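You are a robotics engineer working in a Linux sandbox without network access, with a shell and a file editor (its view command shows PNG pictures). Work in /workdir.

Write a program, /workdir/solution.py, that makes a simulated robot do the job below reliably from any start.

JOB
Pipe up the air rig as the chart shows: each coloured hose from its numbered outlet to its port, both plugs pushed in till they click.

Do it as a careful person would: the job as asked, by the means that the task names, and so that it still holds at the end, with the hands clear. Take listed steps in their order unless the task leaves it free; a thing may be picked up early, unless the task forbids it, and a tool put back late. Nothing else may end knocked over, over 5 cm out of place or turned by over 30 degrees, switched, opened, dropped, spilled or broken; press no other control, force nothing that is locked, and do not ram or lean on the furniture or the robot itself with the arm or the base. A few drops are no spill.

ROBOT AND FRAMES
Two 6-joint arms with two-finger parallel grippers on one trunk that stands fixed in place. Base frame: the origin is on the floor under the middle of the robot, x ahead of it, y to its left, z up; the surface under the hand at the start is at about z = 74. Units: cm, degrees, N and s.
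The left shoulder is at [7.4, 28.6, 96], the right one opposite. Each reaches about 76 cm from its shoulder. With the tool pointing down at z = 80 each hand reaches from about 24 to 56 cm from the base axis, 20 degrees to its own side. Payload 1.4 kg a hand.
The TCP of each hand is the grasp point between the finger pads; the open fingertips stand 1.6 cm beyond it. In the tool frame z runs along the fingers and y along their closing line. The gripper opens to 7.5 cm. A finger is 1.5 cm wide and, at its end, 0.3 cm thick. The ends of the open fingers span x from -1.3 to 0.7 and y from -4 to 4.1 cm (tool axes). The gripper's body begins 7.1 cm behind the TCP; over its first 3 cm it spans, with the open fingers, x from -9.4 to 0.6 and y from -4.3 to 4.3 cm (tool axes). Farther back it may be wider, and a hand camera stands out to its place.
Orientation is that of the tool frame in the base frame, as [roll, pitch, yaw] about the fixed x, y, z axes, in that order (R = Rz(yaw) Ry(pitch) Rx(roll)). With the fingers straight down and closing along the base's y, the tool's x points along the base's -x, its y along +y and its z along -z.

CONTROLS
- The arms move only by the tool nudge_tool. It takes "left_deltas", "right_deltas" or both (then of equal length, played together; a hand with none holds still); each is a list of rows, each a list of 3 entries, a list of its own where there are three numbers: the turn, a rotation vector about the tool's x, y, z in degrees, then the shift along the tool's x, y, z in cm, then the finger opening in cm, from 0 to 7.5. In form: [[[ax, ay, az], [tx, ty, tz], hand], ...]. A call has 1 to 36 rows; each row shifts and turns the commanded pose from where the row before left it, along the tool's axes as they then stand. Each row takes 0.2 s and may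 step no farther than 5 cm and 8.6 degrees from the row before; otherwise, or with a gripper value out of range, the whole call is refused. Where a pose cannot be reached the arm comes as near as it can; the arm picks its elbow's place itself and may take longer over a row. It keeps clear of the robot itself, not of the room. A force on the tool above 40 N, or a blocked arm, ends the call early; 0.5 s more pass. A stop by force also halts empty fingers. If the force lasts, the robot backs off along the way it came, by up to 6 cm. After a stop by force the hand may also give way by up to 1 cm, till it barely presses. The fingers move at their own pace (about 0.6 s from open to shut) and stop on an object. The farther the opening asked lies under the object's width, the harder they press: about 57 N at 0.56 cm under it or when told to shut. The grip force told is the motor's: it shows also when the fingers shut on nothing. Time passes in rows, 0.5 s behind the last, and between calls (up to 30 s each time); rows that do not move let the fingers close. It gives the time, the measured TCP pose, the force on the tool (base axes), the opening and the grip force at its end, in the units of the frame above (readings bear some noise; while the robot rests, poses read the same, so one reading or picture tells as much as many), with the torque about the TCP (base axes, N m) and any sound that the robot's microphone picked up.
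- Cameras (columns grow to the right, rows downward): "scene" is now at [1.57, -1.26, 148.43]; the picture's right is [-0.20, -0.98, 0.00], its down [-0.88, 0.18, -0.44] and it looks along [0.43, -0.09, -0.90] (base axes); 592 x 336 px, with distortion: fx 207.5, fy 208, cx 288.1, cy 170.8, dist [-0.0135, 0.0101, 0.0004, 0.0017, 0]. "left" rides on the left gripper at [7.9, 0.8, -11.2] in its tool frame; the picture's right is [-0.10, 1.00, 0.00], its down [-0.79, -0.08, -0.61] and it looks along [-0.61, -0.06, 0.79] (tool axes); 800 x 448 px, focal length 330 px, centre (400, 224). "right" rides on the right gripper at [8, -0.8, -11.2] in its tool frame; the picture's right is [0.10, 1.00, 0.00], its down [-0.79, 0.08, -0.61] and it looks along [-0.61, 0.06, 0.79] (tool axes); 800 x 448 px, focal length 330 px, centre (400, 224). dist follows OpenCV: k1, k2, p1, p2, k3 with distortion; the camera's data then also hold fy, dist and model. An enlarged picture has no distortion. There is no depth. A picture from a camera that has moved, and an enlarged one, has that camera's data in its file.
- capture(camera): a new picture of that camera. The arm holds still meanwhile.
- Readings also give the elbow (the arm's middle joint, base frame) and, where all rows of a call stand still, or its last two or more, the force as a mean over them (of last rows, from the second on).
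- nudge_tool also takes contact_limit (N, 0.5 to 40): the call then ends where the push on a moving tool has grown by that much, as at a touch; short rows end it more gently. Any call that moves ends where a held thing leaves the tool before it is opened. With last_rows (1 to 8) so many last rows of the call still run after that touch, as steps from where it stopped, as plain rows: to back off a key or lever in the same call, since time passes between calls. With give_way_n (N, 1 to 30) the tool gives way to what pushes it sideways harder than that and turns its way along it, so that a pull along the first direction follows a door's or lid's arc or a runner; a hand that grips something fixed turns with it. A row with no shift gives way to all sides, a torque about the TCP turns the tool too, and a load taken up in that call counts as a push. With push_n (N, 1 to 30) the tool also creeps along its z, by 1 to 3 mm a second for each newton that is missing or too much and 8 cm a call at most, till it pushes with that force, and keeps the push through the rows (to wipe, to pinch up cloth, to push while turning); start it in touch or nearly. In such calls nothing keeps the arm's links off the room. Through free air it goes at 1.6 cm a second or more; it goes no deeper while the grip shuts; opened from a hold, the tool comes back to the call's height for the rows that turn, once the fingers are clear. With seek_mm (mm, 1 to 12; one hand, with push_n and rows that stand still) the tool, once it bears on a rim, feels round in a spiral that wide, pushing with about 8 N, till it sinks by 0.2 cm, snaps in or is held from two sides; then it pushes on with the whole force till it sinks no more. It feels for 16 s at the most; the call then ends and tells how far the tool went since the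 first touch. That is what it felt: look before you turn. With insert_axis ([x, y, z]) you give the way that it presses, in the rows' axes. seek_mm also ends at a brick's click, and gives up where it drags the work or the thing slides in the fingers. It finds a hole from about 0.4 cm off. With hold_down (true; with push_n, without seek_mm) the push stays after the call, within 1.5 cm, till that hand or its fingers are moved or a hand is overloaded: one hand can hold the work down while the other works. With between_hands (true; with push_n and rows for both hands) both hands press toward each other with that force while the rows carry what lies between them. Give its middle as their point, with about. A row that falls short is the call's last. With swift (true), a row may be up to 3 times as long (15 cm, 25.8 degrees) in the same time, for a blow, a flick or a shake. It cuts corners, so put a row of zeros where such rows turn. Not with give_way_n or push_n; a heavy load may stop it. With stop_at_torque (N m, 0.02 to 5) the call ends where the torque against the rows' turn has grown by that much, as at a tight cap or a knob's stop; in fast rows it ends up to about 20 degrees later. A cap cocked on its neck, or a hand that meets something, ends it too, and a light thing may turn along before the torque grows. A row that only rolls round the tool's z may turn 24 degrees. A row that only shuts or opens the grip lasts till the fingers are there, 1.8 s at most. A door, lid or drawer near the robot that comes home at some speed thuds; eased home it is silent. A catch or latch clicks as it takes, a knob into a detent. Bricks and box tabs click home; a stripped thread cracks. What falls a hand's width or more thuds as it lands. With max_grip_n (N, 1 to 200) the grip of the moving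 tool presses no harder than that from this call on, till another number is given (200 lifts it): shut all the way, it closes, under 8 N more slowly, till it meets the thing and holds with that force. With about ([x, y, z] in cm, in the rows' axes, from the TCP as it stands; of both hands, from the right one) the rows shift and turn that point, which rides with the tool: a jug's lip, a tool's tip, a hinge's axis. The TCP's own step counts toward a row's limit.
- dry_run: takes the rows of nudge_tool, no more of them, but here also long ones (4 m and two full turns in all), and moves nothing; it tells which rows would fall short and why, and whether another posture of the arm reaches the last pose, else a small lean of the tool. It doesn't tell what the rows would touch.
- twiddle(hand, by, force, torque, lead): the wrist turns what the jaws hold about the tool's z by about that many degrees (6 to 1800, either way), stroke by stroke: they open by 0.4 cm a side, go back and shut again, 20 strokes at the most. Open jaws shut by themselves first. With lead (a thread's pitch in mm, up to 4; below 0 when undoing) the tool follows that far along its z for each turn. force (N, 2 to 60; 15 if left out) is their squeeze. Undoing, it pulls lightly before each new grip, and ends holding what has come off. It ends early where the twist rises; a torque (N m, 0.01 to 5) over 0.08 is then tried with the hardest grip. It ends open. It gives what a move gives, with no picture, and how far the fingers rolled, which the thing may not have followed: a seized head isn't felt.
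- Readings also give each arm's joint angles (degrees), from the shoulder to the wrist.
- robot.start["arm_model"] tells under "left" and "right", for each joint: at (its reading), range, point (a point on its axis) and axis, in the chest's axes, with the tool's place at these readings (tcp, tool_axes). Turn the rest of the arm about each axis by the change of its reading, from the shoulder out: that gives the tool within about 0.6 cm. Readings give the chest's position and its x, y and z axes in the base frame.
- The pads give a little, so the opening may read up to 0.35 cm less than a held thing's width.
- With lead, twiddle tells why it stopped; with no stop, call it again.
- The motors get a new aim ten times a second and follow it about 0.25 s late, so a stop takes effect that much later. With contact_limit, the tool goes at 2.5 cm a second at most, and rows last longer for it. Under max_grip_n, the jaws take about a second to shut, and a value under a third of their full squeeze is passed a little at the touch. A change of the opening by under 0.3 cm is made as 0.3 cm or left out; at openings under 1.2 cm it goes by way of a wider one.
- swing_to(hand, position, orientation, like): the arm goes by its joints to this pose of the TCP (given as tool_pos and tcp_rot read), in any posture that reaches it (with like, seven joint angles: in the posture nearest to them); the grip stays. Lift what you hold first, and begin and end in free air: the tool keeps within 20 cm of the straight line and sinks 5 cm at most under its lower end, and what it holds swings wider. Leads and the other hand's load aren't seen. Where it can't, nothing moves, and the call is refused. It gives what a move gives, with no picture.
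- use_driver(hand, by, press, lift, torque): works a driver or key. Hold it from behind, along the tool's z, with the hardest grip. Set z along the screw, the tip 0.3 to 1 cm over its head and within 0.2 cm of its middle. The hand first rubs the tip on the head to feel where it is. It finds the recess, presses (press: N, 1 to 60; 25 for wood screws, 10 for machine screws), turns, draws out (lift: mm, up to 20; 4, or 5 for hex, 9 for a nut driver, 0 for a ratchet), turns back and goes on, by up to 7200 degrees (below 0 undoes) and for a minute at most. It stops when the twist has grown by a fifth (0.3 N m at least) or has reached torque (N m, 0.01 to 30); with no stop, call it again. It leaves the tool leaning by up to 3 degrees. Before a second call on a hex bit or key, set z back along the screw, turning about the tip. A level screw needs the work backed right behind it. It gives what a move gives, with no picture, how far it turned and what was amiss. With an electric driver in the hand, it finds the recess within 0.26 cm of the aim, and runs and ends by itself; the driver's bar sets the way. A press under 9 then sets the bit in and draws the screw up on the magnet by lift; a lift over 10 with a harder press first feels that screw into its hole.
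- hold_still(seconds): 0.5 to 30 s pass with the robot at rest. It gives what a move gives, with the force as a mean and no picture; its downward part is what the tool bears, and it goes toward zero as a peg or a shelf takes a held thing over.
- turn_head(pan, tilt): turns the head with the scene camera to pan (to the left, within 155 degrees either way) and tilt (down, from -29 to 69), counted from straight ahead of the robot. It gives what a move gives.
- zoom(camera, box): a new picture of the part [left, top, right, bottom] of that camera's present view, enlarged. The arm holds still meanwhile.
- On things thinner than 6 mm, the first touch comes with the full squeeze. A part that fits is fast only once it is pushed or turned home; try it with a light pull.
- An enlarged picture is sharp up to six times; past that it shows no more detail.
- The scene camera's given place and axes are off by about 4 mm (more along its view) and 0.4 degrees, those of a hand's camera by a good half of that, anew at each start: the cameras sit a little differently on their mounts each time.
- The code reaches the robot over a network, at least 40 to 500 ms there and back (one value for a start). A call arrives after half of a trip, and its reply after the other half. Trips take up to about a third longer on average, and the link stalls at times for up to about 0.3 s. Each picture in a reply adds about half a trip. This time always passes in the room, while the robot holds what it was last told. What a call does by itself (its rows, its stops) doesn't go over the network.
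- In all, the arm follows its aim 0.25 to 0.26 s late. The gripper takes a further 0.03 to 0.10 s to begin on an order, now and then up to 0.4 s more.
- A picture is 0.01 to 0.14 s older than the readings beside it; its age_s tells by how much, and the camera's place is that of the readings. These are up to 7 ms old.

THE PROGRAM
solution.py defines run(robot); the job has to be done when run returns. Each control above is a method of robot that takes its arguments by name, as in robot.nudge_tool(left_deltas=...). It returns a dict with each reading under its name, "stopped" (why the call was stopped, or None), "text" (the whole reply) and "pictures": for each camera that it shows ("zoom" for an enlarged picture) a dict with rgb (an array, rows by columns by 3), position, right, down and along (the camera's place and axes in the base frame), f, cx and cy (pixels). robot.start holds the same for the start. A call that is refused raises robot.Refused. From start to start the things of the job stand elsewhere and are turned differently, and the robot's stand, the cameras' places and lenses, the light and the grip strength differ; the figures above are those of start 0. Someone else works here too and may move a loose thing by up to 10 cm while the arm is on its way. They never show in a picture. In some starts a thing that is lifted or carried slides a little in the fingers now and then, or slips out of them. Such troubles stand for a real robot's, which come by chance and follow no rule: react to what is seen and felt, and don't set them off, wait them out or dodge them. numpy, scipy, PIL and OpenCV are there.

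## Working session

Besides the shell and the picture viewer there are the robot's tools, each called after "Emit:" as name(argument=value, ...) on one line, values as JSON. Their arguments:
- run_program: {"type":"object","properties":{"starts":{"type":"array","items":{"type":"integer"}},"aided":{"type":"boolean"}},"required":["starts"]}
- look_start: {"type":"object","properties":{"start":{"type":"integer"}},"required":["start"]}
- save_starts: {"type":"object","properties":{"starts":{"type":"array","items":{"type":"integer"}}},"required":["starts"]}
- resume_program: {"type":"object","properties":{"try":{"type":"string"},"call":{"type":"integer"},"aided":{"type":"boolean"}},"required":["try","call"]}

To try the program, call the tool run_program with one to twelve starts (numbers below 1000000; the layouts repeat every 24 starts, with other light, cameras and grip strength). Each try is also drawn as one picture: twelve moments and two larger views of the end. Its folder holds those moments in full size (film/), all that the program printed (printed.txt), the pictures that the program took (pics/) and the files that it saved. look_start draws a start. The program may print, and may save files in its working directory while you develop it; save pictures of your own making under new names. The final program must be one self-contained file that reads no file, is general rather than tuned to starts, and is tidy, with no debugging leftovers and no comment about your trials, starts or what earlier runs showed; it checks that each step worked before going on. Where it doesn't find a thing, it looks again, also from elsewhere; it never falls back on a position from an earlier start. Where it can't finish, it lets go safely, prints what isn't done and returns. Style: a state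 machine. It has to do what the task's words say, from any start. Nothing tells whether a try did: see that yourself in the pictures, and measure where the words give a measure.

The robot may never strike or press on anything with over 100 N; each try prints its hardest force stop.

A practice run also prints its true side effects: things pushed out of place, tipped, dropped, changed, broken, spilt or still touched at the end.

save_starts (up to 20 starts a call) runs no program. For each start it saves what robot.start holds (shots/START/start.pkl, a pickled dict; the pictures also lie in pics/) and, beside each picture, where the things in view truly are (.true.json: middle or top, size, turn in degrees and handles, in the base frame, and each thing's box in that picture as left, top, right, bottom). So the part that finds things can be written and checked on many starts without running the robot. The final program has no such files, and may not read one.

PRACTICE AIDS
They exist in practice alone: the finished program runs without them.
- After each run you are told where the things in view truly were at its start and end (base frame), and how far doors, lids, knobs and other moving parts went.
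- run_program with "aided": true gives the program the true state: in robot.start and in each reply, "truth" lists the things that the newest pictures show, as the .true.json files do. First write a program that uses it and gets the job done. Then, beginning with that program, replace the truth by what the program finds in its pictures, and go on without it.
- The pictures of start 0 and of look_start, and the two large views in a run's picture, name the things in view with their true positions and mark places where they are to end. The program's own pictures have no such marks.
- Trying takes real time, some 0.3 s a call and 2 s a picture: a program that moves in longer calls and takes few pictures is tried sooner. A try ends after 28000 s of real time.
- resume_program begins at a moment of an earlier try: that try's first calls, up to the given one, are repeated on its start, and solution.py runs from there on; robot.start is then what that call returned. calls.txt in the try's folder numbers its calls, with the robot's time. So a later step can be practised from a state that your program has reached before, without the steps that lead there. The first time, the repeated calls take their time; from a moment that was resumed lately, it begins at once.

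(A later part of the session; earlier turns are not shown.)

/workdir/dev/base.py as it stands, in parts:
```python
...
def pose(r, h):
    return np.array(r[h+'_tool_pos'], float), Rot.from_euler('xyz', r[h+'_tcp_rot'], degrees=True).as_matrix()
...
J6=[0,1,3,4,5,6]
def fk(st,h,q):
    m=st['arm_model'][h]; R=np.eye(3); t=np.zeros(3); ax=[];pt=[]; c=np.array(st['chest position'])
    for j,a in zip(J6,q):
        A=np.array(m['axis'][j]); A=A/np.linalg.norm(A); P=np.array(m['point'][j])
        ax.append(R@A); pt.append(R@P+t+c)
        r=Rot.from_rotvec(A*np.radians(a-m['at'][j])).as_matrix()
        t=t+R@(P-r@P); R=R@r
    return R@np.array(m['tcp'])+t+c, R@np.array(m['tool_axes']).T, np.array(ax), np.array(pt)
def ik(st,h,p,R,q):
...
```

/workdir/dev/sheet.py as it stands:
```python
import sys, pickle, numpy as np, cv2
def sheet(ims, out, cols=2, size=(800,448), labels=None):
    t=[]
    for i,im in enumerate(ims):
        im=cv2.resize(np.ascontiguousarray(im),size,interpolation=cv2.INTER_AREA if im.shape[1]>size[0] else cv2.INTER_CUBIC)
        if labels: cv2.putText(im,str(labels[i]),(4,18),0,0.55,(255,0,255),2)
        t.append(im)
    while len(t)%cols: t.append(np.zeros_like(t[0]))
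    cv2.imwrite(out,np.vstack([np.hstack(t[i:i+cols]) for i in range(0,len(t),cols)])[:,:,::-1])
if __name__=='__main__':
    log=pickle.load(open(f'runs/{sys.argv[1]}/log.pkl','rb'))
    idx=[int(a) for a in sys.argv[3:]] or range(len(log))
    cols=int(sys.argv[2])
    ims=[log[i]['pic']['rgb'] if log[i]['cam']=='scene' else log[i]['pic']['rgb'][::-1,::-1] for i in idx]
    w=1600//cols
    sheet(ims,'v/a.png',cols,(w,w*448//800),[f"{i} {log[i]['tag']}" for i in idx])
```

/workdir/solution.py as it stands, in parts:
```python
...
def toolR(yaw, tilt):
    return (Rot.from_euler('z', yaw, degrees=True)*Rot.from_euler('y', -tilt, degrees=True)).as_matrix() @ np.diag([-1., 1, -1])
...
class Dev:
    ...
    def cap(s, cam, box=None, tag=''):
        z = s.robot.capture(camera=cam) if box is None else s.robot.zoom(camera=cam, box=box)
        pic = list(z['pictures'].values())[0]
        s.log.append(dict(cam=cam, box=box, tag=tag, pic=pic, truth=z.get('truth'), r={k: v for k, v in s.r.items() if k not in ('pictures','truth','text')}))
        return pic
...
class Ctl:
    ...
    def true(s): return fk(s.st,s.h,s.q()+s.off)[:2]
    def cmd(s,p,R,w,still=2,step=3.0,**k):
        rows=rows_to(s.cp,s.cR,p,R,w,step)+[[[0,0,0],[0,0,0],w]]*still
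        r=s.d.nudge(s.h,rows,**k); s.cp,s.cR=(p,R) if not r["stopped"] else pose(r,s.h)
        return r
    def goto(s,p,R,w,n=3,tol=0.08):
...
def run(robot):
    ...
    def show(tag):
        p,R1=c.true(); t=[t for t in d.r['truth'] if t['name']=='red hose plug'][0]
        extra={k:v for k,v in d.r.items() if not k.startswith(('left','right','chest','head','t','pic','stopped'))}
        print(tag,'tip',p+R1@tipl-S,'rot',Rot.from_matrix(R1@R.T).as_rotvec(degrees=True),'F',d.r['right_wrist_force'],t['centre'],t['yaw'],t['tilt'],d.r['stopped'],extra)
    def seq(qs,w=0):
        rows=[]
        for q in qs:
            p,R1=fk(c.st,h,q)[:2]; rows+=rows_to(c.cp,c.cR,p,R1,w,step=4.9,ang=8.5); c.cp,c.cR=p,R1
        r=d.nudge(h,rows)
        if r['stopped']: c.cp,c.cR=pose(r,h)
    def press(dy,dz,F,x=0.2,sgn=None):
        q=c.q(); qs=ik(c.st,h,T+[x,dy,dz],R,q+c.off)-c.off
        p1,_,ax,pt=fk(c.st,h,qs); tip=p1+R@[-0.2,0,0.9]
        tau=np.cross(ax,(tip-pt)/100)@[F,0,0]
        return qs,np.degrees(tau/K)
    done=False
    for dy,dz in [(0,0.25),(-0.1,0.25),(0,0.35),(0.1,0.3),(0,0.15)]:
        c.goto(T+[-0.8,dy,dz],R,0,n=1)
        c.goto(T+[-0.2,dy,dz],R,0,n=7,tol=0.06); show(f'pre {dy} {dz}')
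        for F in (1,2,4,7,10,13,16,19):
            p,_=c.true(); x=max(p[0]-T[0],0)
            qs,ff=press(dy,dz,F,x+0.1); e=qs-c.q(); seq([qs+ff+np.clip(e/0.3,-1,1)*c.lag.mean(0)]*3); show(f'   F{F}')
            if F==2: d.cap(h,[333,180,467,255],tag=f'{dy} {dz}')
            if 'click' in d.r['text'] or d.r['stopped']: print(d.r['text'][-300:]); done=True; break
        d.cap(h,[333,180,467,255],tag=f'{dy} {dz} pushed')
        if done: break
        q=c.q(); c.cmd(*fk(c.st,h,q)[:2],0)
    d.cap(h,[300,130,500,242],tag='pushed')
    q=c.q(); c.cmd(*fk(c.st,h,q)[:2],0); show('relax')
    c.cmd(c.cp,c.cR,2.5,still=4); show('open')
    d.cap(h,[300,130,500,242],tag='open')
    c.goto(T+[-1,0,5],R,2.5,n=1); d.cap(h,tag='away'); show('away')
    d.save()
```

```bash
cd /workdir; head -24 runs/011_start0/printed.txt | cut -c1-160;  python3 dev/sheet.py 011_start0 3
```

```text
go [ 30  40 100] -> [29.24 39.98 99.86] [0.29 0.6  1.1 ] None [-5.8, -3.0, -2.7] 7.49 3.4
pre 0 0.25 tip [-0.24  0.02  0.23] rot [ 0.06  0.02 -0.11] F [-7.5, -1.3, 2.1] [45.6, -18.1, 77.7] -90.0 90 None {}
   F1 tip [0.12 0.05 0.31] rot [-0.02 -0.28 -0.05] F [-6.7, -2.9, 1.1] [46.0, -18.0, 77.7] -90.0 90 None {}
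   F2 tip [ 0.36 -0.15  0.27] rot [-0.08 -0.28 -0.01] F [-8.3, -0.7, 1.2] [46.1, -18.2, 77.7] -90.0 90 None {}
   F4 tip [ 0.55 -0.12  0.25] rot [-0.26 -0.38 -0.2 ] F [-10.0, -2.6, 1.7] [46.3, -18.2, 77.6] -90.0 90 None {}
   F7 tip [ 0.76 -0.23  0.34] rot [-0.34 -0.68 -0.25] F [-15.1, -3.2, 0.5] [46.4, -18.2, 77.6] -90.0 90 None {}
   F10 tip [ 1.2  -0.3   0.38] rot [-0.34 -1.28 -0.54] F [-13.3, -2.0, 0.1] [46.8, -18.2, 77.6] -90.0 90 None {}
   F13 tip [ 1.4  -0.36  0.45] rot [-0.5  -1.28 -0.54] F [-21.8, -1.9, 1.8] [46.9, -18.2, 77.6] -90.0 90 None {}
   F16 tip [ 1.59 -0.4   0.45] rot [-0.49 -1.28 -0.54] F [-26.0, -3.6, 4.1] [47.0, -18.2, 77.6] -90.0 90 None {}
   F19 tip [ 1.79 -0.41  0.54] rot [-0.5  -1.58 -0.64] F [-31.7, -3.4, 2.5] [47.1, -18.2, 77.6] -90.0 90 None {}
pre -0.1 0.25 tip [-0.38 -0.01  0.18] rot [-0.1   0.22  0.09] F [-3.5, -1.1, -1.5] [45.5, -18.3, 77.5] -90.0 89 None {}
   F1 tip [-0.09 -0.16 -0.02] rot [-0.17  0.22  0.04] F [-6.8, -1.8, 2.2] [45.7, -18.2, 77.4] -90.0 89 None {}
   F2 tip [ 0.16 -0.07  0.44] rot [-0.01 -0.48 -0.05] F [-0.6, 0.7, -4.7] [45.9, -18.2, 77.7] -90.0 90 None {}
   F4 tip [ 0.44 -0.19  0.28] rot [-0.35 -0.68 -0.25] F [-8.5, -1.6, 1.2] [46.2, -18.2, 77.6] -90.0 90 None {}
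   F7 tip [ 0.76 -0.25  0.3 ] rot [-0.34 -0.78 -0.35] F [-14.2, -2.3, 1.7] [46.4, -18.2, 77.6] -90.0 90 None {}
   F10 tip [ 1.21 -0.3   0.39] rot [-0.42 -1.18 -0.39] F [-15.3, -3.5, 1.3] [46.8, -18.2, 77.6] -90.0 90 None {}
   F13 tip [ 1.42 -0.39  0.42] rot [-0.66 -0.98 -0.45] F [-23.3, -2.6, 3.4] [46.9, -18.2, 77.6] -90.0 90 None {}
   F16 tip [ 1.56 -0.4   0.49] rot [-0.75 -0.98 -0.5 ] F [-25.6, -3.0, 3.0] [46.9, -18.2, 77.6] -90.0 90 None {}
   F19 tip [ 1.69 -0.43  0.55] rot [-0.81 -1.18 -0.35] F [-29.2, -2.1, 3.5] [47.0, -18.2, 77.6] -90.0 90 None {}
pre 0 0.35 tip [0.13 0.07 0.54] rot [ 0.23 -0.88 -0.09] F [-2.3, 0.4, 2.4] [46.0, -18.0, 77.9] -90.0 90 None {}
   F1 tip [ 0.36 -0.11  0.25] rot [-0.16 -0.18  0.14] F [-7.9, -1.7, 0.5] [46.2, -18.2, 77.7] -90.0 89 None {}
   F2 tip [ 0.39 -0.09  0.34] rot [-0.17 -0.18 -0.06] F [-7.2, -2.6, -1.7] [46.2, -18.2, 77.7] -90.0 89 None {}
   F4 tip [ 0.43 -0.17  0.36] rot [-0.17 -0.28 -0.16] F [-7.9, -1.5, 0.1] [46.2, -18.2, 77.7] -90.0 89 None {}
   F7 tip [ 0.68 -0.24  0.37] rot [-0.26 -0.48 -0.3 ] F [-13.2, -2.4, 0.7] [46.4, -18.2, 77.6] -90.0 89 None {}
```

View /workdir/v/a.png

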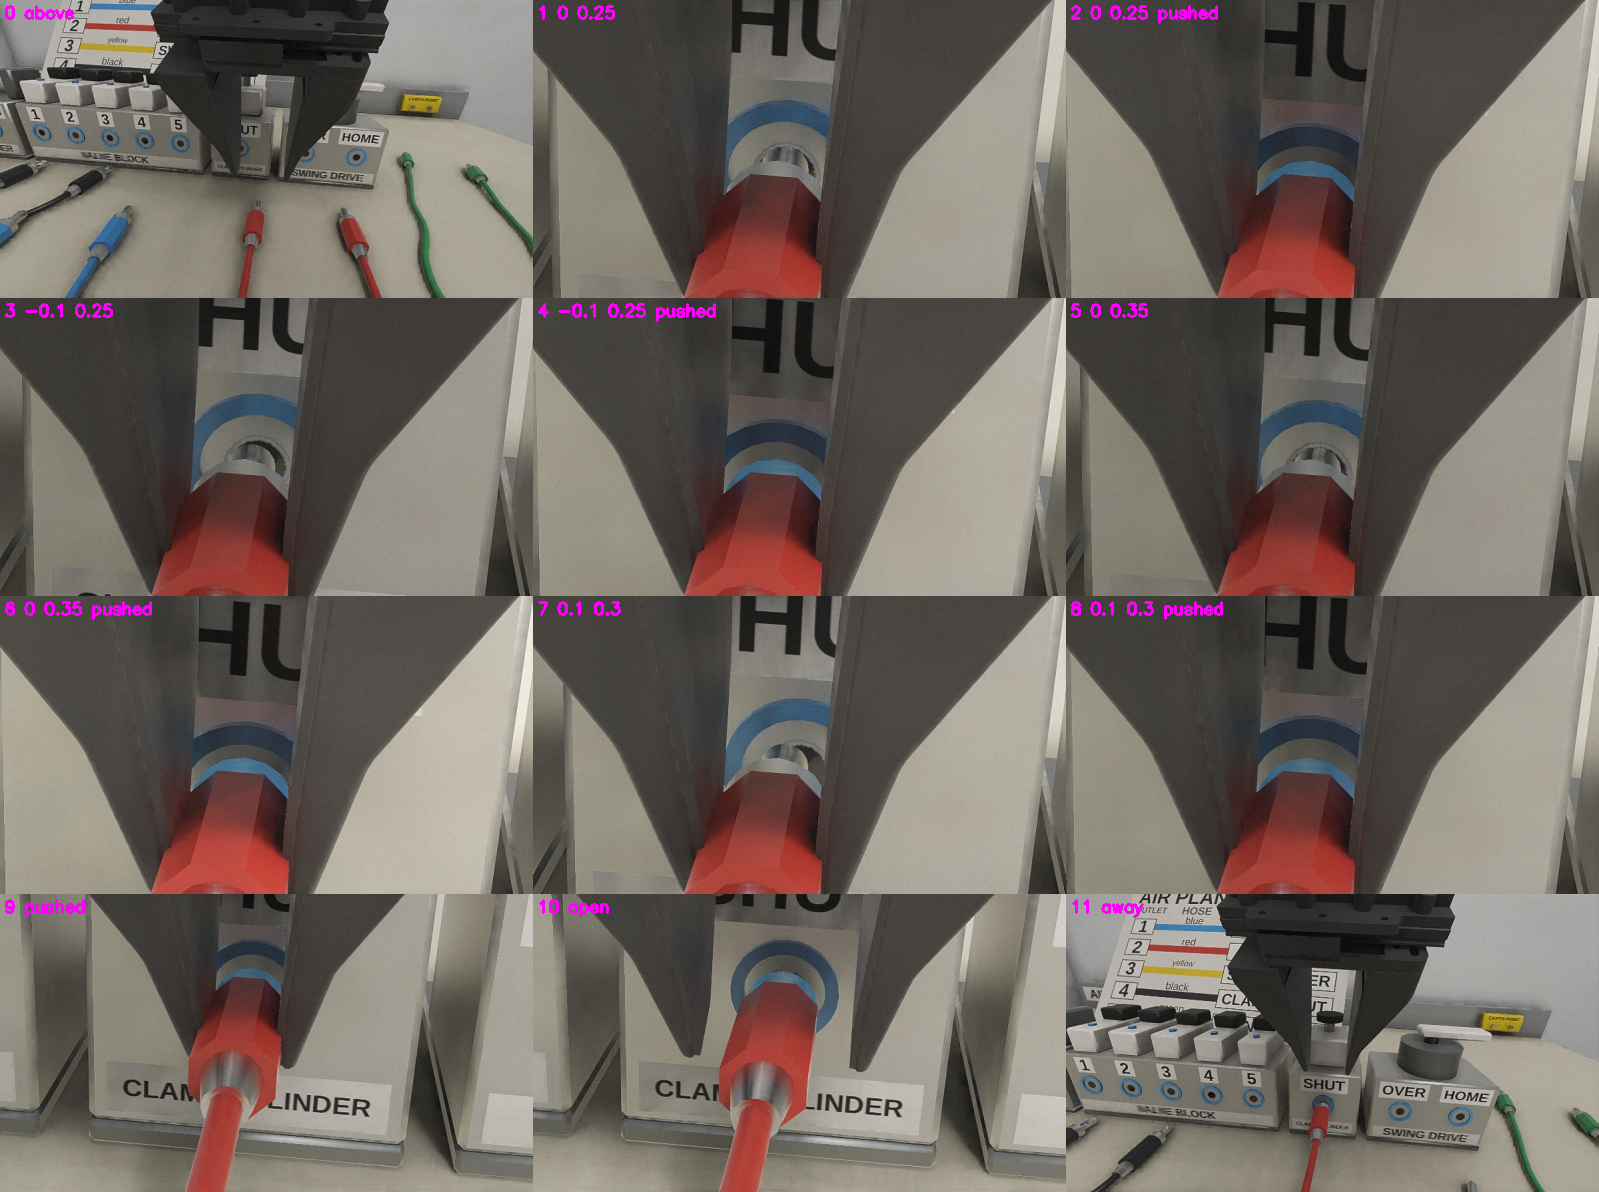

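```bash
cd /workdir
cat > dev/fric2.py <<'EOF'
import sys; sys.path.insert(0,'dev')
from base import *
from scipy.optimize import least_squares
st=pickle.load(open('shots/0/start.pkl','rb')); h='right'
rec=pickle.load(open('runs/006_start0/rec.pkl','rb'))
D=[]
for n,(tag,cp,cR,r) in enumerate(rec[1:]):
    q=np.array(r[h+'_joint angles'])[J6]; p,R=pose(r,h); q=ik(st,h,p,R,q); qc=ik(st,h,cp,cR,q)
    _,_,ax,pt=fk(st,h,q); Jm=np.vstack([np.cross(ax,(p-pt)/100).T,ax.T])
    D.append((np.radians(qc-q),Jm,np.r_[r[h+'_wrist_force'],r[h+'_torque']]))
print(D[0][1])
E=np.degrees([d[0] for d in D]); W=np.array([d[2] for d in D])
A,*_=np.linalg.lstsq(np.c_[E,np.ones(len(E))],W,rcond=None); print(A.T, (W-np.c_[E,np.ones(len(E))]@A).std(0))
print('J^T A',np.degrees(D[0][1].T@A.T[:,:6]))
def res(v):
    o=[]
    for e,Jm,w in D:
        tau=v[:6]*e+v[8:14]; L=np.diag([v[6]**2]*3+[v[7]**2]*3)
        o.append((-np.linalg.solve(Jm@Jm.T+L,Jm@tau)-w)/np.r_[.5,.5,.5,.03,.03,.03])
    return np.ravel(o)
s=least_squares(res,np.r_[80,80,80,10,10,10,0.01,0.3,np.zeros(6)]); print(s.x,s.fun.reshape(-1,6).std(0))
EOF
python3 dev/fric2.py
```

```text
[[-0.2  -0.13 -0.33 -0.2   0.08 -0.  ]
 [ 0.36 -0.08 -0.2  -0.12 -0.15  0.04]
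 [ 0.   -0.39 -0.27 -0.07  0.02 -0.  ]
 [ 0.   -0.52 -0.52 -0.52 -0.77  0.49]
 [ 0.    0.85  0.85  0.85 -0.47  0.  ]
 [ 1.    0.    0.    0.   -0.43 -0.87]]
[[ 1.39 -1.9   3.1  -0.42 -1.66  0.38  0.15]
 [ 0.34 -1.47  1.99 -0.5  -0.56 -1.88  0.13]
 [-0.29  2.11  1.07 -0.38  0.37 -0.2  -0.18]
 [-0.04 -0.    0.    0.06  0.11 -0.04 -0.01]
 [ 0.05  0.01 -0.   -0.08  0.03 -0.04 -0.  ]
 [ 0.   -0.    0.01 -0.    0.02  0.1   0.  ]] [0.97 0.77 0.58 0.02 0.03 0.02]
J^T A [[ -8.39  -9.5    6.97  -5.8    8.16 -38.16]
 [ -1.5  -26.79 -55.69   7.95   4.07   9.56]
 [-21.77  19.98 -97.58  13.55  29.57  16.92]
 [-13.47  24.17 -53.63   3.86  19.31   8.96]
 [  3.49   6.15  -1.7    1.58  -8.47  17.81]
 [ -0.36  -3.62   4.69   0.43   0.69 -10.76]]
[ 93.39  80.54 248.41  52.77  49.57 100.51  -0.24   3.26   0.05  -0.19   0.23  -0.17   0.01   0.01] [2.73 2.32 1.33 1.06 1.49 0.79]
```

```bash
cd /workdir; python3 - <<'EOF'
s=open('solution.py').read()
a=s.index("    done=False"); b=s.index("    d.cap(h,[300,130,500,242],tag='pushed')")
s=s[:a]+'''    dy,dz=-0.05,0.27
    c.goto(T+[-0.8,dy,dz],R,0,n=1)
    c.goto(T+[-0.2,dy,dz],R,0,n=7,tol=0.06); show(f'pre {dy} {dz}')
    for F in (1,2,3,4):
        p,_=c.true(); x=max(p[0]-T[0],0)
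        qs,ff=press(dy,dz,F,x+0.1); e=qs-c.q(); seq([qs+ff+np.clip(e/0.3,-1,1)*c.lag.mean(0)]*3); show(f'   F{F}')
    for F in (6,8,10,12,14,16,18,20,22,23,24,25,26,27,28):
        q=c.q(); p,R1=c.true()
        qs=ik(c.st,h,p+[0.1,0,0],R,q+c.off)-c.off
        _,ff=press(dy,dz,F,p[0]-T[0]); fr=np.sign(qs-q)*c.lag.mean(0)*0
        qc=qs+ff*[1,1,1.15,1,1,1]+fr
        wig=[qc+a*np.array([.6,1.1,1.0,0,0,0]) for a in (1,1,-1,-1)]+[qc+a*np.array([.6,-1.1,1.0,0,0,0])*0.7 for a in (1,1,-1,-1)]
        seq([qc]+wig+[qc]*3); show(f'   F{F}'); print('        e',qc-c.q(), np.linalg.norm(c.cp-pose(d.r,h)[0]), d.r['right_mean force'])
        if 'click' in d.r['text'] or d.r['stopped']: print(d.r['text'][-300:]); break
'''+s[b:]
open('solution.py','w').write(s)
EOF
```

```text
(no output)
```

Emit:
run_program(starts=[0], aided=true)

```text
start 0: the program ran to its end; ended at 67 s after 43 calls; force stops 0; side effects: none; picture: runs/012_start0/film.png
truly, at the start (base frame, cm): blue air hose middle [27.2, -10.3, 74.3]; blue hose plug middle [37.5, -4.2, 74.6], turned -77.0 degrees; blue hose plug middle [39.2, -11.2, 74.6], turned -77.0 degrees; red air hose middle [30.0, -24.5, 74.3]; red hose plug middle [41.3, -20.8, 74.6], turned -90.0 degrees; red hose plug middle [41.4, -28.0, 74.6], turned -90.0 degrees; yellow air hose middle [29.3, 15.0, 74.3]; yellow hose plug middle [42.3, 19.2, 74.6], turned -87.0 degrees; yellow hose plug middle [42.6, 12.0, 74.6], turned -87.0 degrees; black air hose middle [33.9, 1.0, 74.3]; black hose plug middle [44.9, 2.7, 74.6], turned -89.0 degrees; black hose plug middle [45.0, -4.5, 74.6], turned -89.0 degrees; green air hose middle [42.5, -37.7, 74.3]; green hose plug middle [56.1, -39.2, 74.6], turned -112.0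 degrees; green hose plug middle [53.5, -45.9, 74.6], turned -112.0 degrees
truly, at the end (base frame, cm): blue air hose middle [27.2, -10.3, 74.3]; blue hose plug middle [37.5, -4.2, 74.6], turned -77.0 degrees; blue hose plug middle [39.2, -11.2, 74.6], turned -77.0 degrees; red air hose middle [33.8, -20.4, 75.1]; red hose plug middle [46.9, -18.2, 77.5], turned -90.0 degrees; red hose plug middle [42.3, -28.6, 74.6], turned -109.0 degrees; yellow air hose middle [29.3, 15.0, 74.3]; yellow hose plug middle [42.3, 19.2, 74.6], turned -87.0 degrees; yellow hose plug middle [42.6, 12.0, 74.6], turned -87.0 degrees; black air hose middle [33.9, 1.0, 74.3]; black hose plug middle [44.9, 2.7, 74.6], turned -89.0 degrees; black hose plug middle [45.0, -4.5, 74.6], turned -89.0 degrees; green air hose middle [42.5, -37.7, 74.3]; green hose plug middle [56.1, -39.2, 74.6], turned -112.0 degrees; green hose plug middle [53.5, -45.9, 74.6], turned -112.0 degrees; air chart middle [70.8, 1.1, 87.3], turned -96.0 degrees
 0.01] F [-1.9, -0.3, -2.4] [46.2, -18.2, 77.6] -90.0 90 None {}
   F3 tip [ 0.43 -0.19  0.24] rot [ 0.08 -0.68 -0.2 ] F [-11.1, -2.1, 1.9] [46.3, -18.2, 77.6] -90.0 90 None {}
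   F4 tip [ 0.53 -0.19  0.24] rot [-0.17 -0.28 -0.26] F [-12.3, -3.2, 2.6] [46.3, -18.2, 77.6] -90.0 90 None {}
   F6 tip [ 0.66 -0.22  0.36] rot [-0.26 -0.48 -0.3 ] F [-9.7, -1.0, -0.7] [46.4, -18.2, 77.6] -90.0 90 None {}
        e [-0.69 -0.43 -2.23 -7.17  1.1  -0.25] 5.224790076440422 [-9.76, -1.44, -0.37]
   F8 tip [ 0.77 -0.28  0.42] rot [-0.08 -0.58 -0.3 ] F [-9.6, -0.6, -0.4] [46.4, -18.2, 77.6] -90.0 90 None {}
        e [-0.76 -0.63 -3.11 -9.32  1.82 -0.24] 7.036636246675405 [-10.61, -0.63, -1.33]
   F10 tip [ 1.18 -0.3   0.45] rot [ 0.   -1.08 -0.44] F [-11.6, -0.2, -1.6] [46.8, -18.2, 77.6] -90.0 90 None {}
        e [ -0.9   -1.23  -3.55 -11.18   2.25  -0.3 ] 8.611446382294481 [-12.51, -1.15, -1.84]
   F12 tip [ 1.33 -0.34  0.49] rot [-0.07 -1.07 -0.39] F [-16.9, -2.6, -1.2] [46.9, -18.2, 77.6] -90.0 90 None {}
        e [ -1.19  -1.02  -4.79 -13.57   2.68  -0.33] 10.564016794154613 [-17.73, -1.86, -0.29]
   F14 tip [ 1.44 -0.38  0.5 ] rot [-0.23 -0.67 -0.3 ] F [-18.5, -2.8, -0.3] [46.9, -18.2, 77.6] -90.0 89 None {}
        e [ -1.39  -1.36  -5.07 -16.78   3.23  -0.28] 12.387240754919132 [-19.06, -1.78, -0.5]
   F16 tip [ 1.55 -0.42  0.54] rot [ 0.21 -0.67 -0.25] F [-23.1, -2.6, -0.6] [47.0, -18.2, 77.6] -90.0 89 None {}
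        e [ -1.36  -1.52  -5.81 -19.13   4.25  -0.26] 14.143941508753837 [-23.61, -2.39, -0.56]
   F18 tip [ 1.19 -0.19  0.28] rot [0.38 0.44 0.03] F [-0.5, 0.7, -0.6] [47.0, -18.2, 77.6] -90.0 89 stopped in row 12 (right hand): the arm was blocked; the commanded pose is now the measured one {'stops so far': 1}
        e [ -1.86  -1.93  -6.39 -22.58   5.19  -0.56] 0.0 [-26.02, -2.49, -1.01]
 allow a turn about the tool's z of: [100.0, -140.0]
chest position: [0.01, 0.0, 95.99]
chest axes: [[1.0, 0.0, 0.0001], [0.0, 1.0, 0.0], [-0.0001, 0.0, 1.0]]
head pan, tilt: [-11.6, 63.7]
stops so far: 1
stopped in row 12 (right hand): the arm was blocked; the commanded pose is now the measured one
relax tip [ 1.12 -0.2   0.25] rot [0.38 0.54 0.03] F [-0.6, 0.4, 0.5] [47.0, -18.2, 77.6] -90.0 89 None {'stops so far': 1}
open tip [ 1.13 -0.2   0.25] rot [0.38 0.54 0.03] F [-0.4, 0.4, 0.2] [46.9, -18.2, 77.5] -90.0 92 None {'stops so far': 1}
away tip [-0.43 -0.12  5.73] rot [-0.07 -1.5  -0.53] F [4.6, 1.2, -0.2] [46.9, -18.2, 77.5] -90.0 92 None {'stops so far': 1}
```

```bash
cd /workdir; head -20 runs/012_start0/printed.txt | cut -c1-160
```

```text
go [ 30  40 100] -> [29.24 39.98 99.86] [0.29 0.6  1.1 ] None [-5.8, -3.0, -2.7] 7.49 3.4
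pre -0.05 0.27 tip [-0.22  0.07  0.23] rot [-0.1   0.02  0.19] F [3.9, 1.1, 1.4] [45.7, -18.3, 77.6] -90.0 90 None {}
   F1 tip [-0.04 -0.26  0.02] rot [-0.18  0.22 -0.16] F [-7.1, -1.0, 1.9] [45.9, -18.3, 77.5] -90.0 90 None {}
   F2 tip [0.32 0.02 0.34] rot [ 0.07 -0.78  0.01] F [-1.9, -0.3, -2.4] [46.2, -18.2, 77.6] -90.0 90 None {}
   F3 tip [ 0.43 -0.19  0.24] rot [ 0.08 -0.68 -0.2 ] F [-11.1, -2.1, 1.9] [46.3, -18.2, 77.6] -90.0 90 None {}
   F4 tip [ 0.53 -0.19  0.24] rot [-0.17 -0.28 -0.26] F [-12.3, -3.2, 2.6] [46.3, -18.2, 77.6] -90.0 90 None {}
   F6 tip [ 0.66 -0.22  0.36] rot [-0.26 -0.48 -0.3 ] F [-9.7, -1.0, -0.7] [46.4, -18.2, 77.6] -90.0 90 None {}
        e [-0.69 -0.43 -2.23 -7.17  1.1  -0.25] 5.224790076440422 [-9.76, -1.44, -0.37]
   F8 tip [ 0.77 -0.28  0.42] rot [-0.08 -0.58 -0.3 ] F [-9.6, -0.6, -0.4] [46.4, -18.2, 77.6] -90.0 90 None {}
        e [-0.76 -0.63 -3.11 -9.32  1.82 -0.24] 7.036636246675405 [-10.61, -0.63, -1.33]
   F10 tip [ 1.18 -0.3   0.45] rot [ 0.   -1.08 -0.44] F [-11.6, -0.2, -1.6] [46.8, -18.2, 77.6] -90.0 90 None {}
        e [ -0.9   -1.23  -3.55 -11.18   2.25  -0.3 ] 8.611446382294481 [-12.51, -1.15, -1.84]
   F12 tip [ 1.33 -0.34  0.49] rot [-0.07 -1.07 -0.39] F [-16.9, -2.6, -1.2] [46.9, -18.2, 77.6] -90.0 90 None {}
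        e [ -1.19  -1.02  -4.79 -13.57   2.68  -0.33] 10.564016794154613 [-17.73, -1.86, -0.29]
   F14 tip [ 1.44 -0.38  0.5 ] rot [-0.23 -0.67 -0.3 ] F [-18.5, -2.8, -0.3] [46.9, -18.2, 77.6] -90.0 89 None {}
        e [ -1.39  -1.36  -5.07 -16.78   3.23  -0.28] 12.387240754919132 [-19.06, -1.78, -0.5]
   F16 tip [ 1.55 -0.42  0.54] rot [ 0.21 -0.67 -0.25] F [-23.1, -2.6, -0.6] [47.0, -18.2, 77.6] -90.0 89 None {}
        e [ -1.36  -1.52  -5.81 -19.13   4.25  -0.26] 14.143941508753837 [-23.61, -2.39, -0.56]
   F18 tip [ 1.19 -0.19  0.28] rot [0.38 0.44 0.03] F [-0.5, 0.7, -0.6] [47.0, -18.2, 77.6] -90.0 89 stopped in row 12 (right hand): the arm was blocked; the co
        e [ -1.86  -1.93  -6.39 -22.58   5.19  -0.56] 0.0 [-26.02, -2.49, -1.01]
```

```bash
cd /workdir; python3 - <<'EOF'
s=open('solution.py').read()
a=s.index("    for F in (6,8,10,12,14,16,18,20,22,23"); b=s.index("    d.cap(h,[300,130,500,242],tag='pushed')")
s=s[:a]+'''    for F in (7,10,13,16,20,23,25,27,29):
        q=c.q(); p,R1=c.true()
        qs=ik(c.st,h,p+[0.1,0,0],R,q+c.off)-c.off
        _,ff=press(dy,dz,F,p[0]-T[0])
        qc=qs+ff*[1,1,1.15,1,1,1]
        seq([qc]*2); show(f'   F{F}'); print('        e',qc-c.q(), np.linalg.norm(c.cp-pose(d.r,h)[0]), d.r.get('right_mean force'))
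        if 'click' in d.r['text'] or d.r['stopped']: print(d.r['text'][-300:]); break
'''+s[b:]
s=s.replace("    c.goto(T+[-1,0,5],R,2.5,n=1); d.cap(h,tag='away'); show('away')","""    c.goto(T+[-1,0,5],R,2.5,n=1); d.cap(h,tag='away'); show('away')
    c.goto([38,-24,90],toolR(0,10),7.5,n=1); c.goto([42,-24,84],toolR(70,15),7.5,n=2); d.cap(h); d.cap(h,[300,130,500,242]); d.cap(h,[300,60,500,172]); d.cap(h,[400,130,600,242])""")
open('solution.py','w').write(s)
EOF
```

```text
(no output)
```

Emit:
run_program(starts=[0], aided=true)

```text
start 0: the program ran to its end; ended at 56 s after 46 calls; force stops 0; side effects: none; picture: runs/013_start0/film.png
truly, at the start (base frame, cm): blue air hose middle [27.2, -10.3, 74.3]; blue hose plug middle [37.5, -4.2, 74.6], turned -77.0 degrees; blue hose plug middle [39.2, -11.2, 74.6], turned -77.0 degrees; red air hose middle [30.0, -24.5, 74.3]; red hose plug middle [41.3, -20.8, 74.6], turned -90.0 degrees; red hose plug middle [41.4, -28.0, 74.6], turned -90.0 degrees; yellow air hose middle [29.3, 15.0, 74.3]; yellow hose plug middle [42.3, 19.2, 74.6], turned -87.0 degrees; yellow hose plug middle [42.6, 12.0, 74.6], turned -87.0 degrees; black air hose middle [33.9, 1.0, 74.3]; black hose plug middle [44.9, 2.7, 74.6], turned -89.0 degrees; black hose plug middle [45.0, -4.5, 74.6], turned -89.0 degrees; green air hose middle [42.5, -37.7, 74.3]; green hose plug middle [56.1, -39.2, 74.6], turned -112.0 degrees; green hose plug middle [53.5, -45.9, 74.6], turned -112.0 degrees
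truly, at the end (base frame, cm): blue air hose middle [27.2, -10.3, 74.3]; blue hose plug middle [37.5, -4.2, 74.6], turned -77.0 degrees; blue hose plug middle [39.2, -11.2, 74.6], turned -77.0 degrees; red air hose middle [33.8, -20.6, 75.1]; red hose plug middle [46.8, -18.2, 77.5], turned -90.0 degrees; red hose plug middle [42.3, -28.6, 74.6], turned -109.0 degrees; yellow air hose middle [29.3, 15.0, 74.3]; yellow hose plug middle [42.3, 19.2, 74.6], turned -87.0 degrees; yellow hose plug middle [42.6, 12.0, 74.6], turned -87.0 degrees; black air hose middle [33.9, 1.0, 74.3]; black hose plug middle [44.9, 2.7, 74.6], turned -89.0 degrees; black hose plug middle [45.0, -4.5, 74.6], turned -89.0 degrees; green air hose middle [42.5, -37.7, 74.3]; green hose plug middle [56.1, -39.2, 74.6], turned -112.0 degrees; green hose plug middle [53.5, -45.9, 74.6], turned -112.0 degrees; air chart middle [70.8, 1.1, 87.3], turned -96.0 degrees
go [ 30  40 100] -> [29.24 39.98 99.86] [0.29 0.6  1.1 ] None [-5.8, -3.0, -2.7] 7.49 3.4
pre -0.05 0.27 tip [-0.18 -0.03  0.27] rot [-0.02 -0.08  0.04] F [3.4, 2.5, 0.1] [45.7, -18.2, 77.7] -90.0 90 None {}
   F1 tip [ 0.11 -0.17  0.29] rot [-0.   -0.28 -0.05] F [-6.6, -0.9, 1.4] [46.0, -18.2, 77.7] -90.0 91 None {}
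   F2 tip [ 0.27 -0.11  0.17] rot [-0.09 -0.18 -0.11] F [-7.1, -2.1, 2.0] [46.2, -18.2, 77.6] -90.0 90 None {}
   F3 tip [ 0.35 -0.16  0.25] rot [-0.09 -0.38 -0.2 ] F [-7.6, -2.9, -1.9] [46.2, -18.2, 77.6] -90.0 90 None {}
   F4 tip [ 0.44 -0.17  0.23] rot [-0.25 -0.28 -0.01] F [-10.3, -3.2, 1.3] [46.3, -18.2, 77.6] -90.0 90 None {}
   F7 tip [ 0.59 -0.25  0.31] rot [-0.33 -0.58 -0.15] F [-12.6, -3.2, -0.2] [46.3, -18.2, 77.6] -90.0 90 None {}
        e [-0.73 -0.58 -2.65 -8.18  1.38 -0.03] 6.121117839067867 None
   F10 tip [ 0.79 -0.33  0.4 ] rot [-0.42 -0.88 -0.3 ] F [-16.9, -2.6, -1.8] [46.4, -18.2, 77.6] -90.0 90 None {}
        e [ -1.06  -0.93  -3.74 -11.58   1.95  -0.15] 8.73692719132723 None
   F13 tip [ 0.89 -0.38  0.52] rot [-0.33 -0.98 -0.35] F [-17.7, -0.7, -4.6] [46.4, -18.2, 77.6] -90.0 90 None {}
        e [ -1.39  -0.99  -5.06 -15.19   2.76  -0.29] 11.45493290005433 None
   F16 tip [ 0.99 -0.17  0.24] rot [-0.   -0.78 -0.35] F [-1.0, 0.3, 0.6] [46.8, -18.2, 77.6] -90.0 91 stopped in row 2 (right hand): the arm was blocked; the commanded pose is now the measured one {'stops so far': 1}
        e [ -1.85  -2.11  -5.8  -18.56   3.81  -0.67] 0.0 None
s allow a turn about the tool's z of: [100.0, -140.0]
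chest position: [0.01, 0.0, 95.99]
chest axes: [[1.0, 0.0, 0.0001], [0.0, 1.0, 0.0], [-0.0001, 0.0, 1.0]]
head pan, tilt: [-11.6, 63.7]
stops so far: 1
stopped in row 2 (right hand): the arm was blocked; the commanded pose is now the measured one
relax tip [ 0.91 -0.16  0.18] rot [ 0.   -0.58 -0.25] F [1.3, 1.8, -0.1] [46.8, -18.2, 77.6] -90.0 91 None {'stops so far': 1}
open tip [ 0.92 -0.15  0.19] rot [ 0.   -0.58 -0.25] F [0.1, 1.0, -0.8] [46.8, -18.2, 77.5] -90.0 92 None {'stops so far': 1}
away tip [-0.55 -0.2   5.93] rot [ 0.29 -1.79 -0.32] F [4.0, 0.0, 0.0] [46.8, -18.2, 77.5] -90.0 92 None {'stops so far': 1}
```

```bash
cd /workdir; python3 - <<'EOF'
s=open('solution.py').read()
a=s.index("    for F in (7,10,13,16,20,23,25,27,29)"); b=s.index("    d.cap(h,[300,130,500,242],tag='pushed')")
s=s[:a]+'''    for F,nr,ns in ((10,4,30),(13,4,30),(16,6,28),(19,6,28),(22,8,3),(25,10,3),(28,10,3),(28,6,3)):
        q=c.q(); p,R1=c.true(); t0=d.r['t']
        qs=ik(c.st,h,p+[0.2,0,0],R,q+c.off)-c.off
        _,ff=press(dy,dz,F,p[0]-T[0])
        qc=qs+ff*[1,1,1.15,1,1,1]
        seq([q+(qc-q)*(i+1)/nr for i in range(nr)]+[qc]*ns); show(f'   F{F} {nr} {ns}'); print('        e',qc-c.q(), np.linalg.norm(c.cp-pose(d.r,h)[0]), d.r.get('right_mean force'),d.r['t']-t0)
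        if 'click' in d.r['text']: print(d.r['text'][-300:]); break
        if not d.r['stopped']: q=c.q(); c.cmd(*fk(c.st,h,q)[:2],0); show('relax')
'''+s[b:]
open('solution.py','w').write(s)
EOF
```

```text
(no output)
```

Emit:
run_program(starts=[0], aided=true)

```text
start 0: the program ran to its end; ended at 98 s after 54 calls; force stops 1, the hardest at 40 N; side effects: none; picture: runs/014_start0/film.png
truly, at the start (base frame, cm): blue air hose middle [27.2, -10.3, 74.3]; blue hose plug middle [37.5, -4.2, 74.6], turned -77.0 degrees; blue hose plug middle [39.2, -11.2, 74.6], turned -77.0 degrees; red air hose middle [30.0, -24.5, 74.3]; red hose plug middle [41.3, -20.8, 74.6], turned -90.0 degrees; red hose plug middle [41.4, -28.0, 74.6], turned -90.0 degrees; yellow air hose middle [29.3, 15.0, 74.3]; yellow hose plug middle [42.3, 19.2, 74.6], turned -87.0 degrees; yellow hose plug middle [42.6, 12.0, 74.6], turned -87.0 degrees; black air hose middle [33.9, 1.0, 74.3]; black hose plug middle [44.9, 2.7, 74.6], turned -89.0 degrees; black hose plug middle [45.0, -4.5, 74.6], turned -89.0 degrees; green air hose middle [42.5, -37.7, 74.3]; green hose plug middle [56.1, -39.2, 74.6], turned -112.0 degrees; green hose plug middle [53.5, -45.9, 74.6], turned -112.0 degrees
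truly, at the end (base frame, cm): blue air hose middle [27.2, -10.3, 74.3]; blue hose plug middle [37.5, -4.2, 74.6], turned -77.0 degrees; blue hose plug middle [39.2, -11.2, 74.6], turned -77.0 degrees; red air hose middle [34.0, -20.4, 75.2]; red hose plug middle [47.1, -18.2, 77.6], turned -90.0 degrees; red hose plug middle [42.3, -28.6, 74.6], turned -108.0 degrees; yellow air hose middle [29.3, 15.0, 74.3]; yellow hose plug middle [42.3, 19.2, 74.6], turned -87.0 degrees; yellow hose plug middle [42.6, 12.0, 74.6], turned -87.0 degrees; black air hose middle [33.9, 1.0, 74.3]; black hose plug middle [44.9, 2.7, 74.6], turned -89.0 degrees; black hose plug middle [45.0, -4.5, 74.6], turned -89.0 degrees; green air hose middle [42.5, -37.7, 74.3]; green hose plug middle [56.1, -39.2, 74.6], turned -112.0 degrees; green hose plug middle [53.5, -45.9, 74.6], turned -112.0 degrees; air chart middle [70.8, 1.1, 87.3], turned -96.0 degrees
-1.43  -1.39  -5.92 -18.3    3.16  -0.32] 13.762980322537866 [-23.46, -2.97, -0.92] 7.399999999999999
relax tip [ 1.11 -0.18  0.14] rot [-0.18 -0.78 -0.55] F [1.7, 1.4, 1.5] [46.9, -18.2, 77.6] -90.0 91 None {}
   F19 6 28 tip [ 1.27 -0.2   0.27] rot [-0.1  -0.78 -0.6 ] F [-1.1, 0.7, 0.5] [47.0, -18.2, 77.6] -90.0 91 stopped in row 34 (right hand): the arm was blocked; the commanded pose is now the measured one {'stops so far': 1}
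        e [ -1.88  -1.7   -6.83 -23.06   4.52  -0.65] 0.0 [-27.98, -3.28, -1.62] 8.0
   F22 8 3 tip [ 1.41 -0.22  0.26] rot [-0.07 -0.77 -0.3 ] F [-1.5, 1.6, 0.3] [47.1, -18.2, 77.6] -90.0 91 stopped in row 10 (right hand): the force on the tool passed its limit at 40 N (the readings are from after the stop); the commanded pose is now the measured one {'stops so far': '2, the hardest at 40 N'}
        e [ -2.07  -2.2   -7.96 -26.46   5.53  -0.36] 0.0 [-30.21, -2.46, 0.36] 2.6000000000000085
   F25 10 3 tip [ 1.57 -0.2   0.39] rot [ 0.01 -1.08 -0.44] F [0.3, 3.3, -1.2] [47.1, -18.2, 77.6] -90.0 90 stopped in row 13 (right hand): the arm was blocked (hand on something outside); the commanded pose is now the measured one {'stops so far': '3, the hardest at 40 N'}
        e [ -2.45  -2.31  -9.06 -30.07   6.18  -0.59] 0.0 [-32.18, -2.84, -3.69] 3.0999999999999943
   F28 10 3 tip [ 1.57 -0.22  0.41] rot [ 0.09 -0.98 -0.49] F [1.9, 3.3, -2.2] [47.1, -18.2, 77.6] -90.0 90 stopped in row 12 (right hand): the arm was blocked (hand on something outside); the commanded pose is now the measured one {'stops so far': '4, the hardest at 40 N'}
        e [ -2.67  -2.55 -10.43 -33.63   7.05  -0.67] 0.0 [-38.8, -5.02, -1.8] 2.9000000000000057
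   F28 6 3 tip [ 1.62 -0.22  0.44] rot [ 0.08 -1.08 -0.59] F [1.9, 5.8, -2.6] [47.1, -18.2, 77.6] -90.0 90 stopped in row 8 (right hand): the arm was blocked (hand on something outside); the commanded pose is now the measured one {'stops so far': '5, the hardest at 40 N'}
        e [ -2.72  -2.6  -10.36 -33.57   6.95  -0.78] 0.0 [-36.86, -4.61, -0.86] 2.1999999999999886
relax tip [ 1.28 -0.21  0.21] rot [ 0.   -0.38 -0.45] F [-0.5, 1.1, 0.1] [47.1, -18.2, 77.6] -90.0 90 None {'stops so far': '5, the hardest at 40 N'}
open tip [ 1.29 -0.12  0.18] rot [ 0.18 -0.37 -0.25] F [-2.5, 0.4, 0.5] [47.1, -18.2, 77.6] -90.0 90 None {'stops so far': '5, the hardest at 40 N'}
away tip [-0.35  0.08  5.95] rot [-0.11 -1.89  0.22] F [5.4, 0.4, -0.8] [47.1, -18.2, 77.6] -90.0 90 None {'stops so far': '5, the hardest at 40 N'}
```

```bash
cd /workdir; sed -n 7,14p runs/014_start0/printed.txt | cut -c1-220; python3 dev/sheet.py 014_start0 2 -4 -3
```

```text
   F10 4 30 tip [ 0.85 -0.3   0.38] rot [-0.43 -0.78 -0.5 ] F [-14.6, -2.0, -1.6] [46.4, -18.2, 77.6] -90.0 90 None {}
        e [ -1.04  -0.88  -3.52 -11.99   1.89  -0.32] 8.673895993400567 [-13.91, -1.63, -1.65] 7.5
relax tip [ 0.52 -0.14  0.17] rot [-0.27 -0.08 -0.31] F [2.5, 2.3, 0.2] [46.4, -18.2, 77.6] -90.0 90 None {}
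   F13 4 30 tip [ 1.34 -0.34  0.43] rot [-0.44 -1.59 -0.79] F [-17.1, -2.3, -2.0] [46.8, -18.2, 77.6] -90.0 91 None {}
        e [ -1.1   -1.61  -4.13 -14.95   2.45  -0.27] 10.955312754004307 [-17.07, -2.48, -2.44] 7.399999999999999
relax tip [ 0.98 -0.15  0.19] rot [-0.18 -0.88 -0.45] F [3.2, 1.9, 0.0] [46.8, -18.2, 77.6] -90.0 91 None {}
   F16 6 28 tip [ 1.57 -0.39  0.49] rot [-0.43 -1.78 -0.79] F [-22.6, -3.3, -0.3] [46.9, -18.2, 77.6] -90.0 91 None {}
        e [ -1.43  -1.39  -5.92 -18.3    3.16  -0.32] 13.762980322537866 [-23.46, -2.97, -0.92] 7.399999999999999
```

View /workdir/v/a.png

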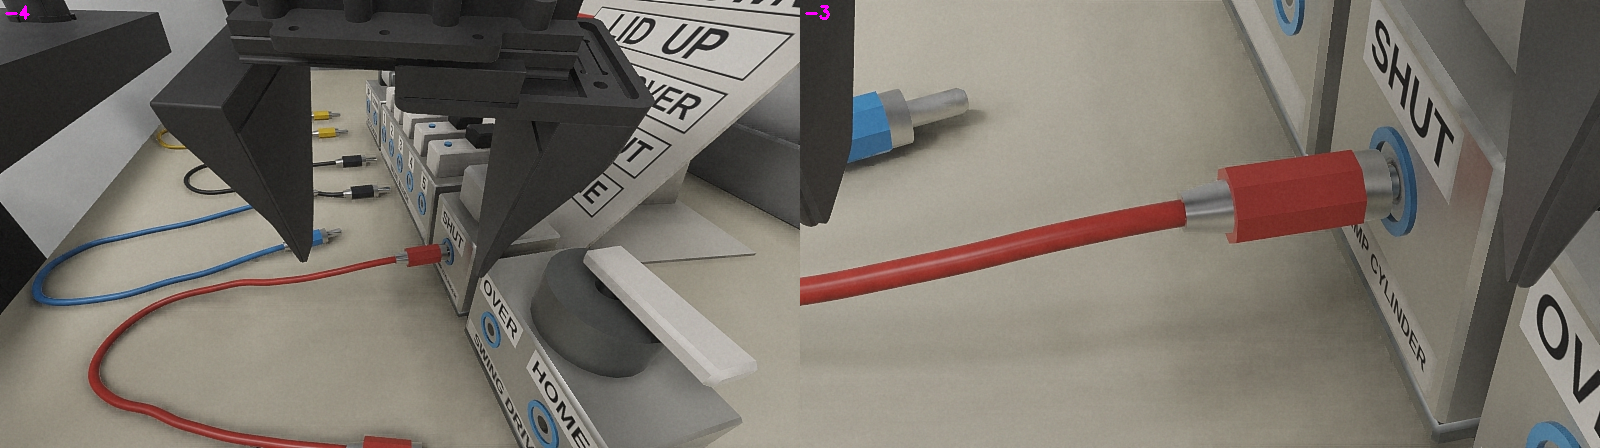

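```bash
cd /workdir; python3 - <<'EOF'
s=open('solution.py').read()
s=s.replace("""extra={k:v for k,v in d.r.items() if not k.startswith(('left','right','chest','head','t','pic','stopped'))}""","""extra=[l for l in d.r['text'].split('\\n') if not l.startswith(('left_','right_','chest','head p','t:','stopped','stops','right joints'))]""")
s=s.replace("((10,4,30),(13,4,30),(16,6,28),(19,6,28),(22,8,3),(25,10,3),(28,10,3),(28,6,3))","((10,4,3),(13,4,3),(16,6,3),(19,6,3),(22,8,3),(25,10,3))")
s=s.replace("""    c.cmd(c.cp,c.cR,2.5,still=4); show('open')""","""    for F in (-2,-4,-6,-9):
        q=c.q(); p,R1=c.true(); _,ff=press(dy,dz,F,p[0]-T[0]); seq([q+ff]*4); show(f'pull {F}')
    q=c.q(); c.cmd(*fk(c.st,h,q)[:2],0); show('relax')
    c.cmd(c.cp,c.cR,2.5,still=4); show('open')""")
open('solution.py','w').write(s)
EOF
```

```text
(no output)
```

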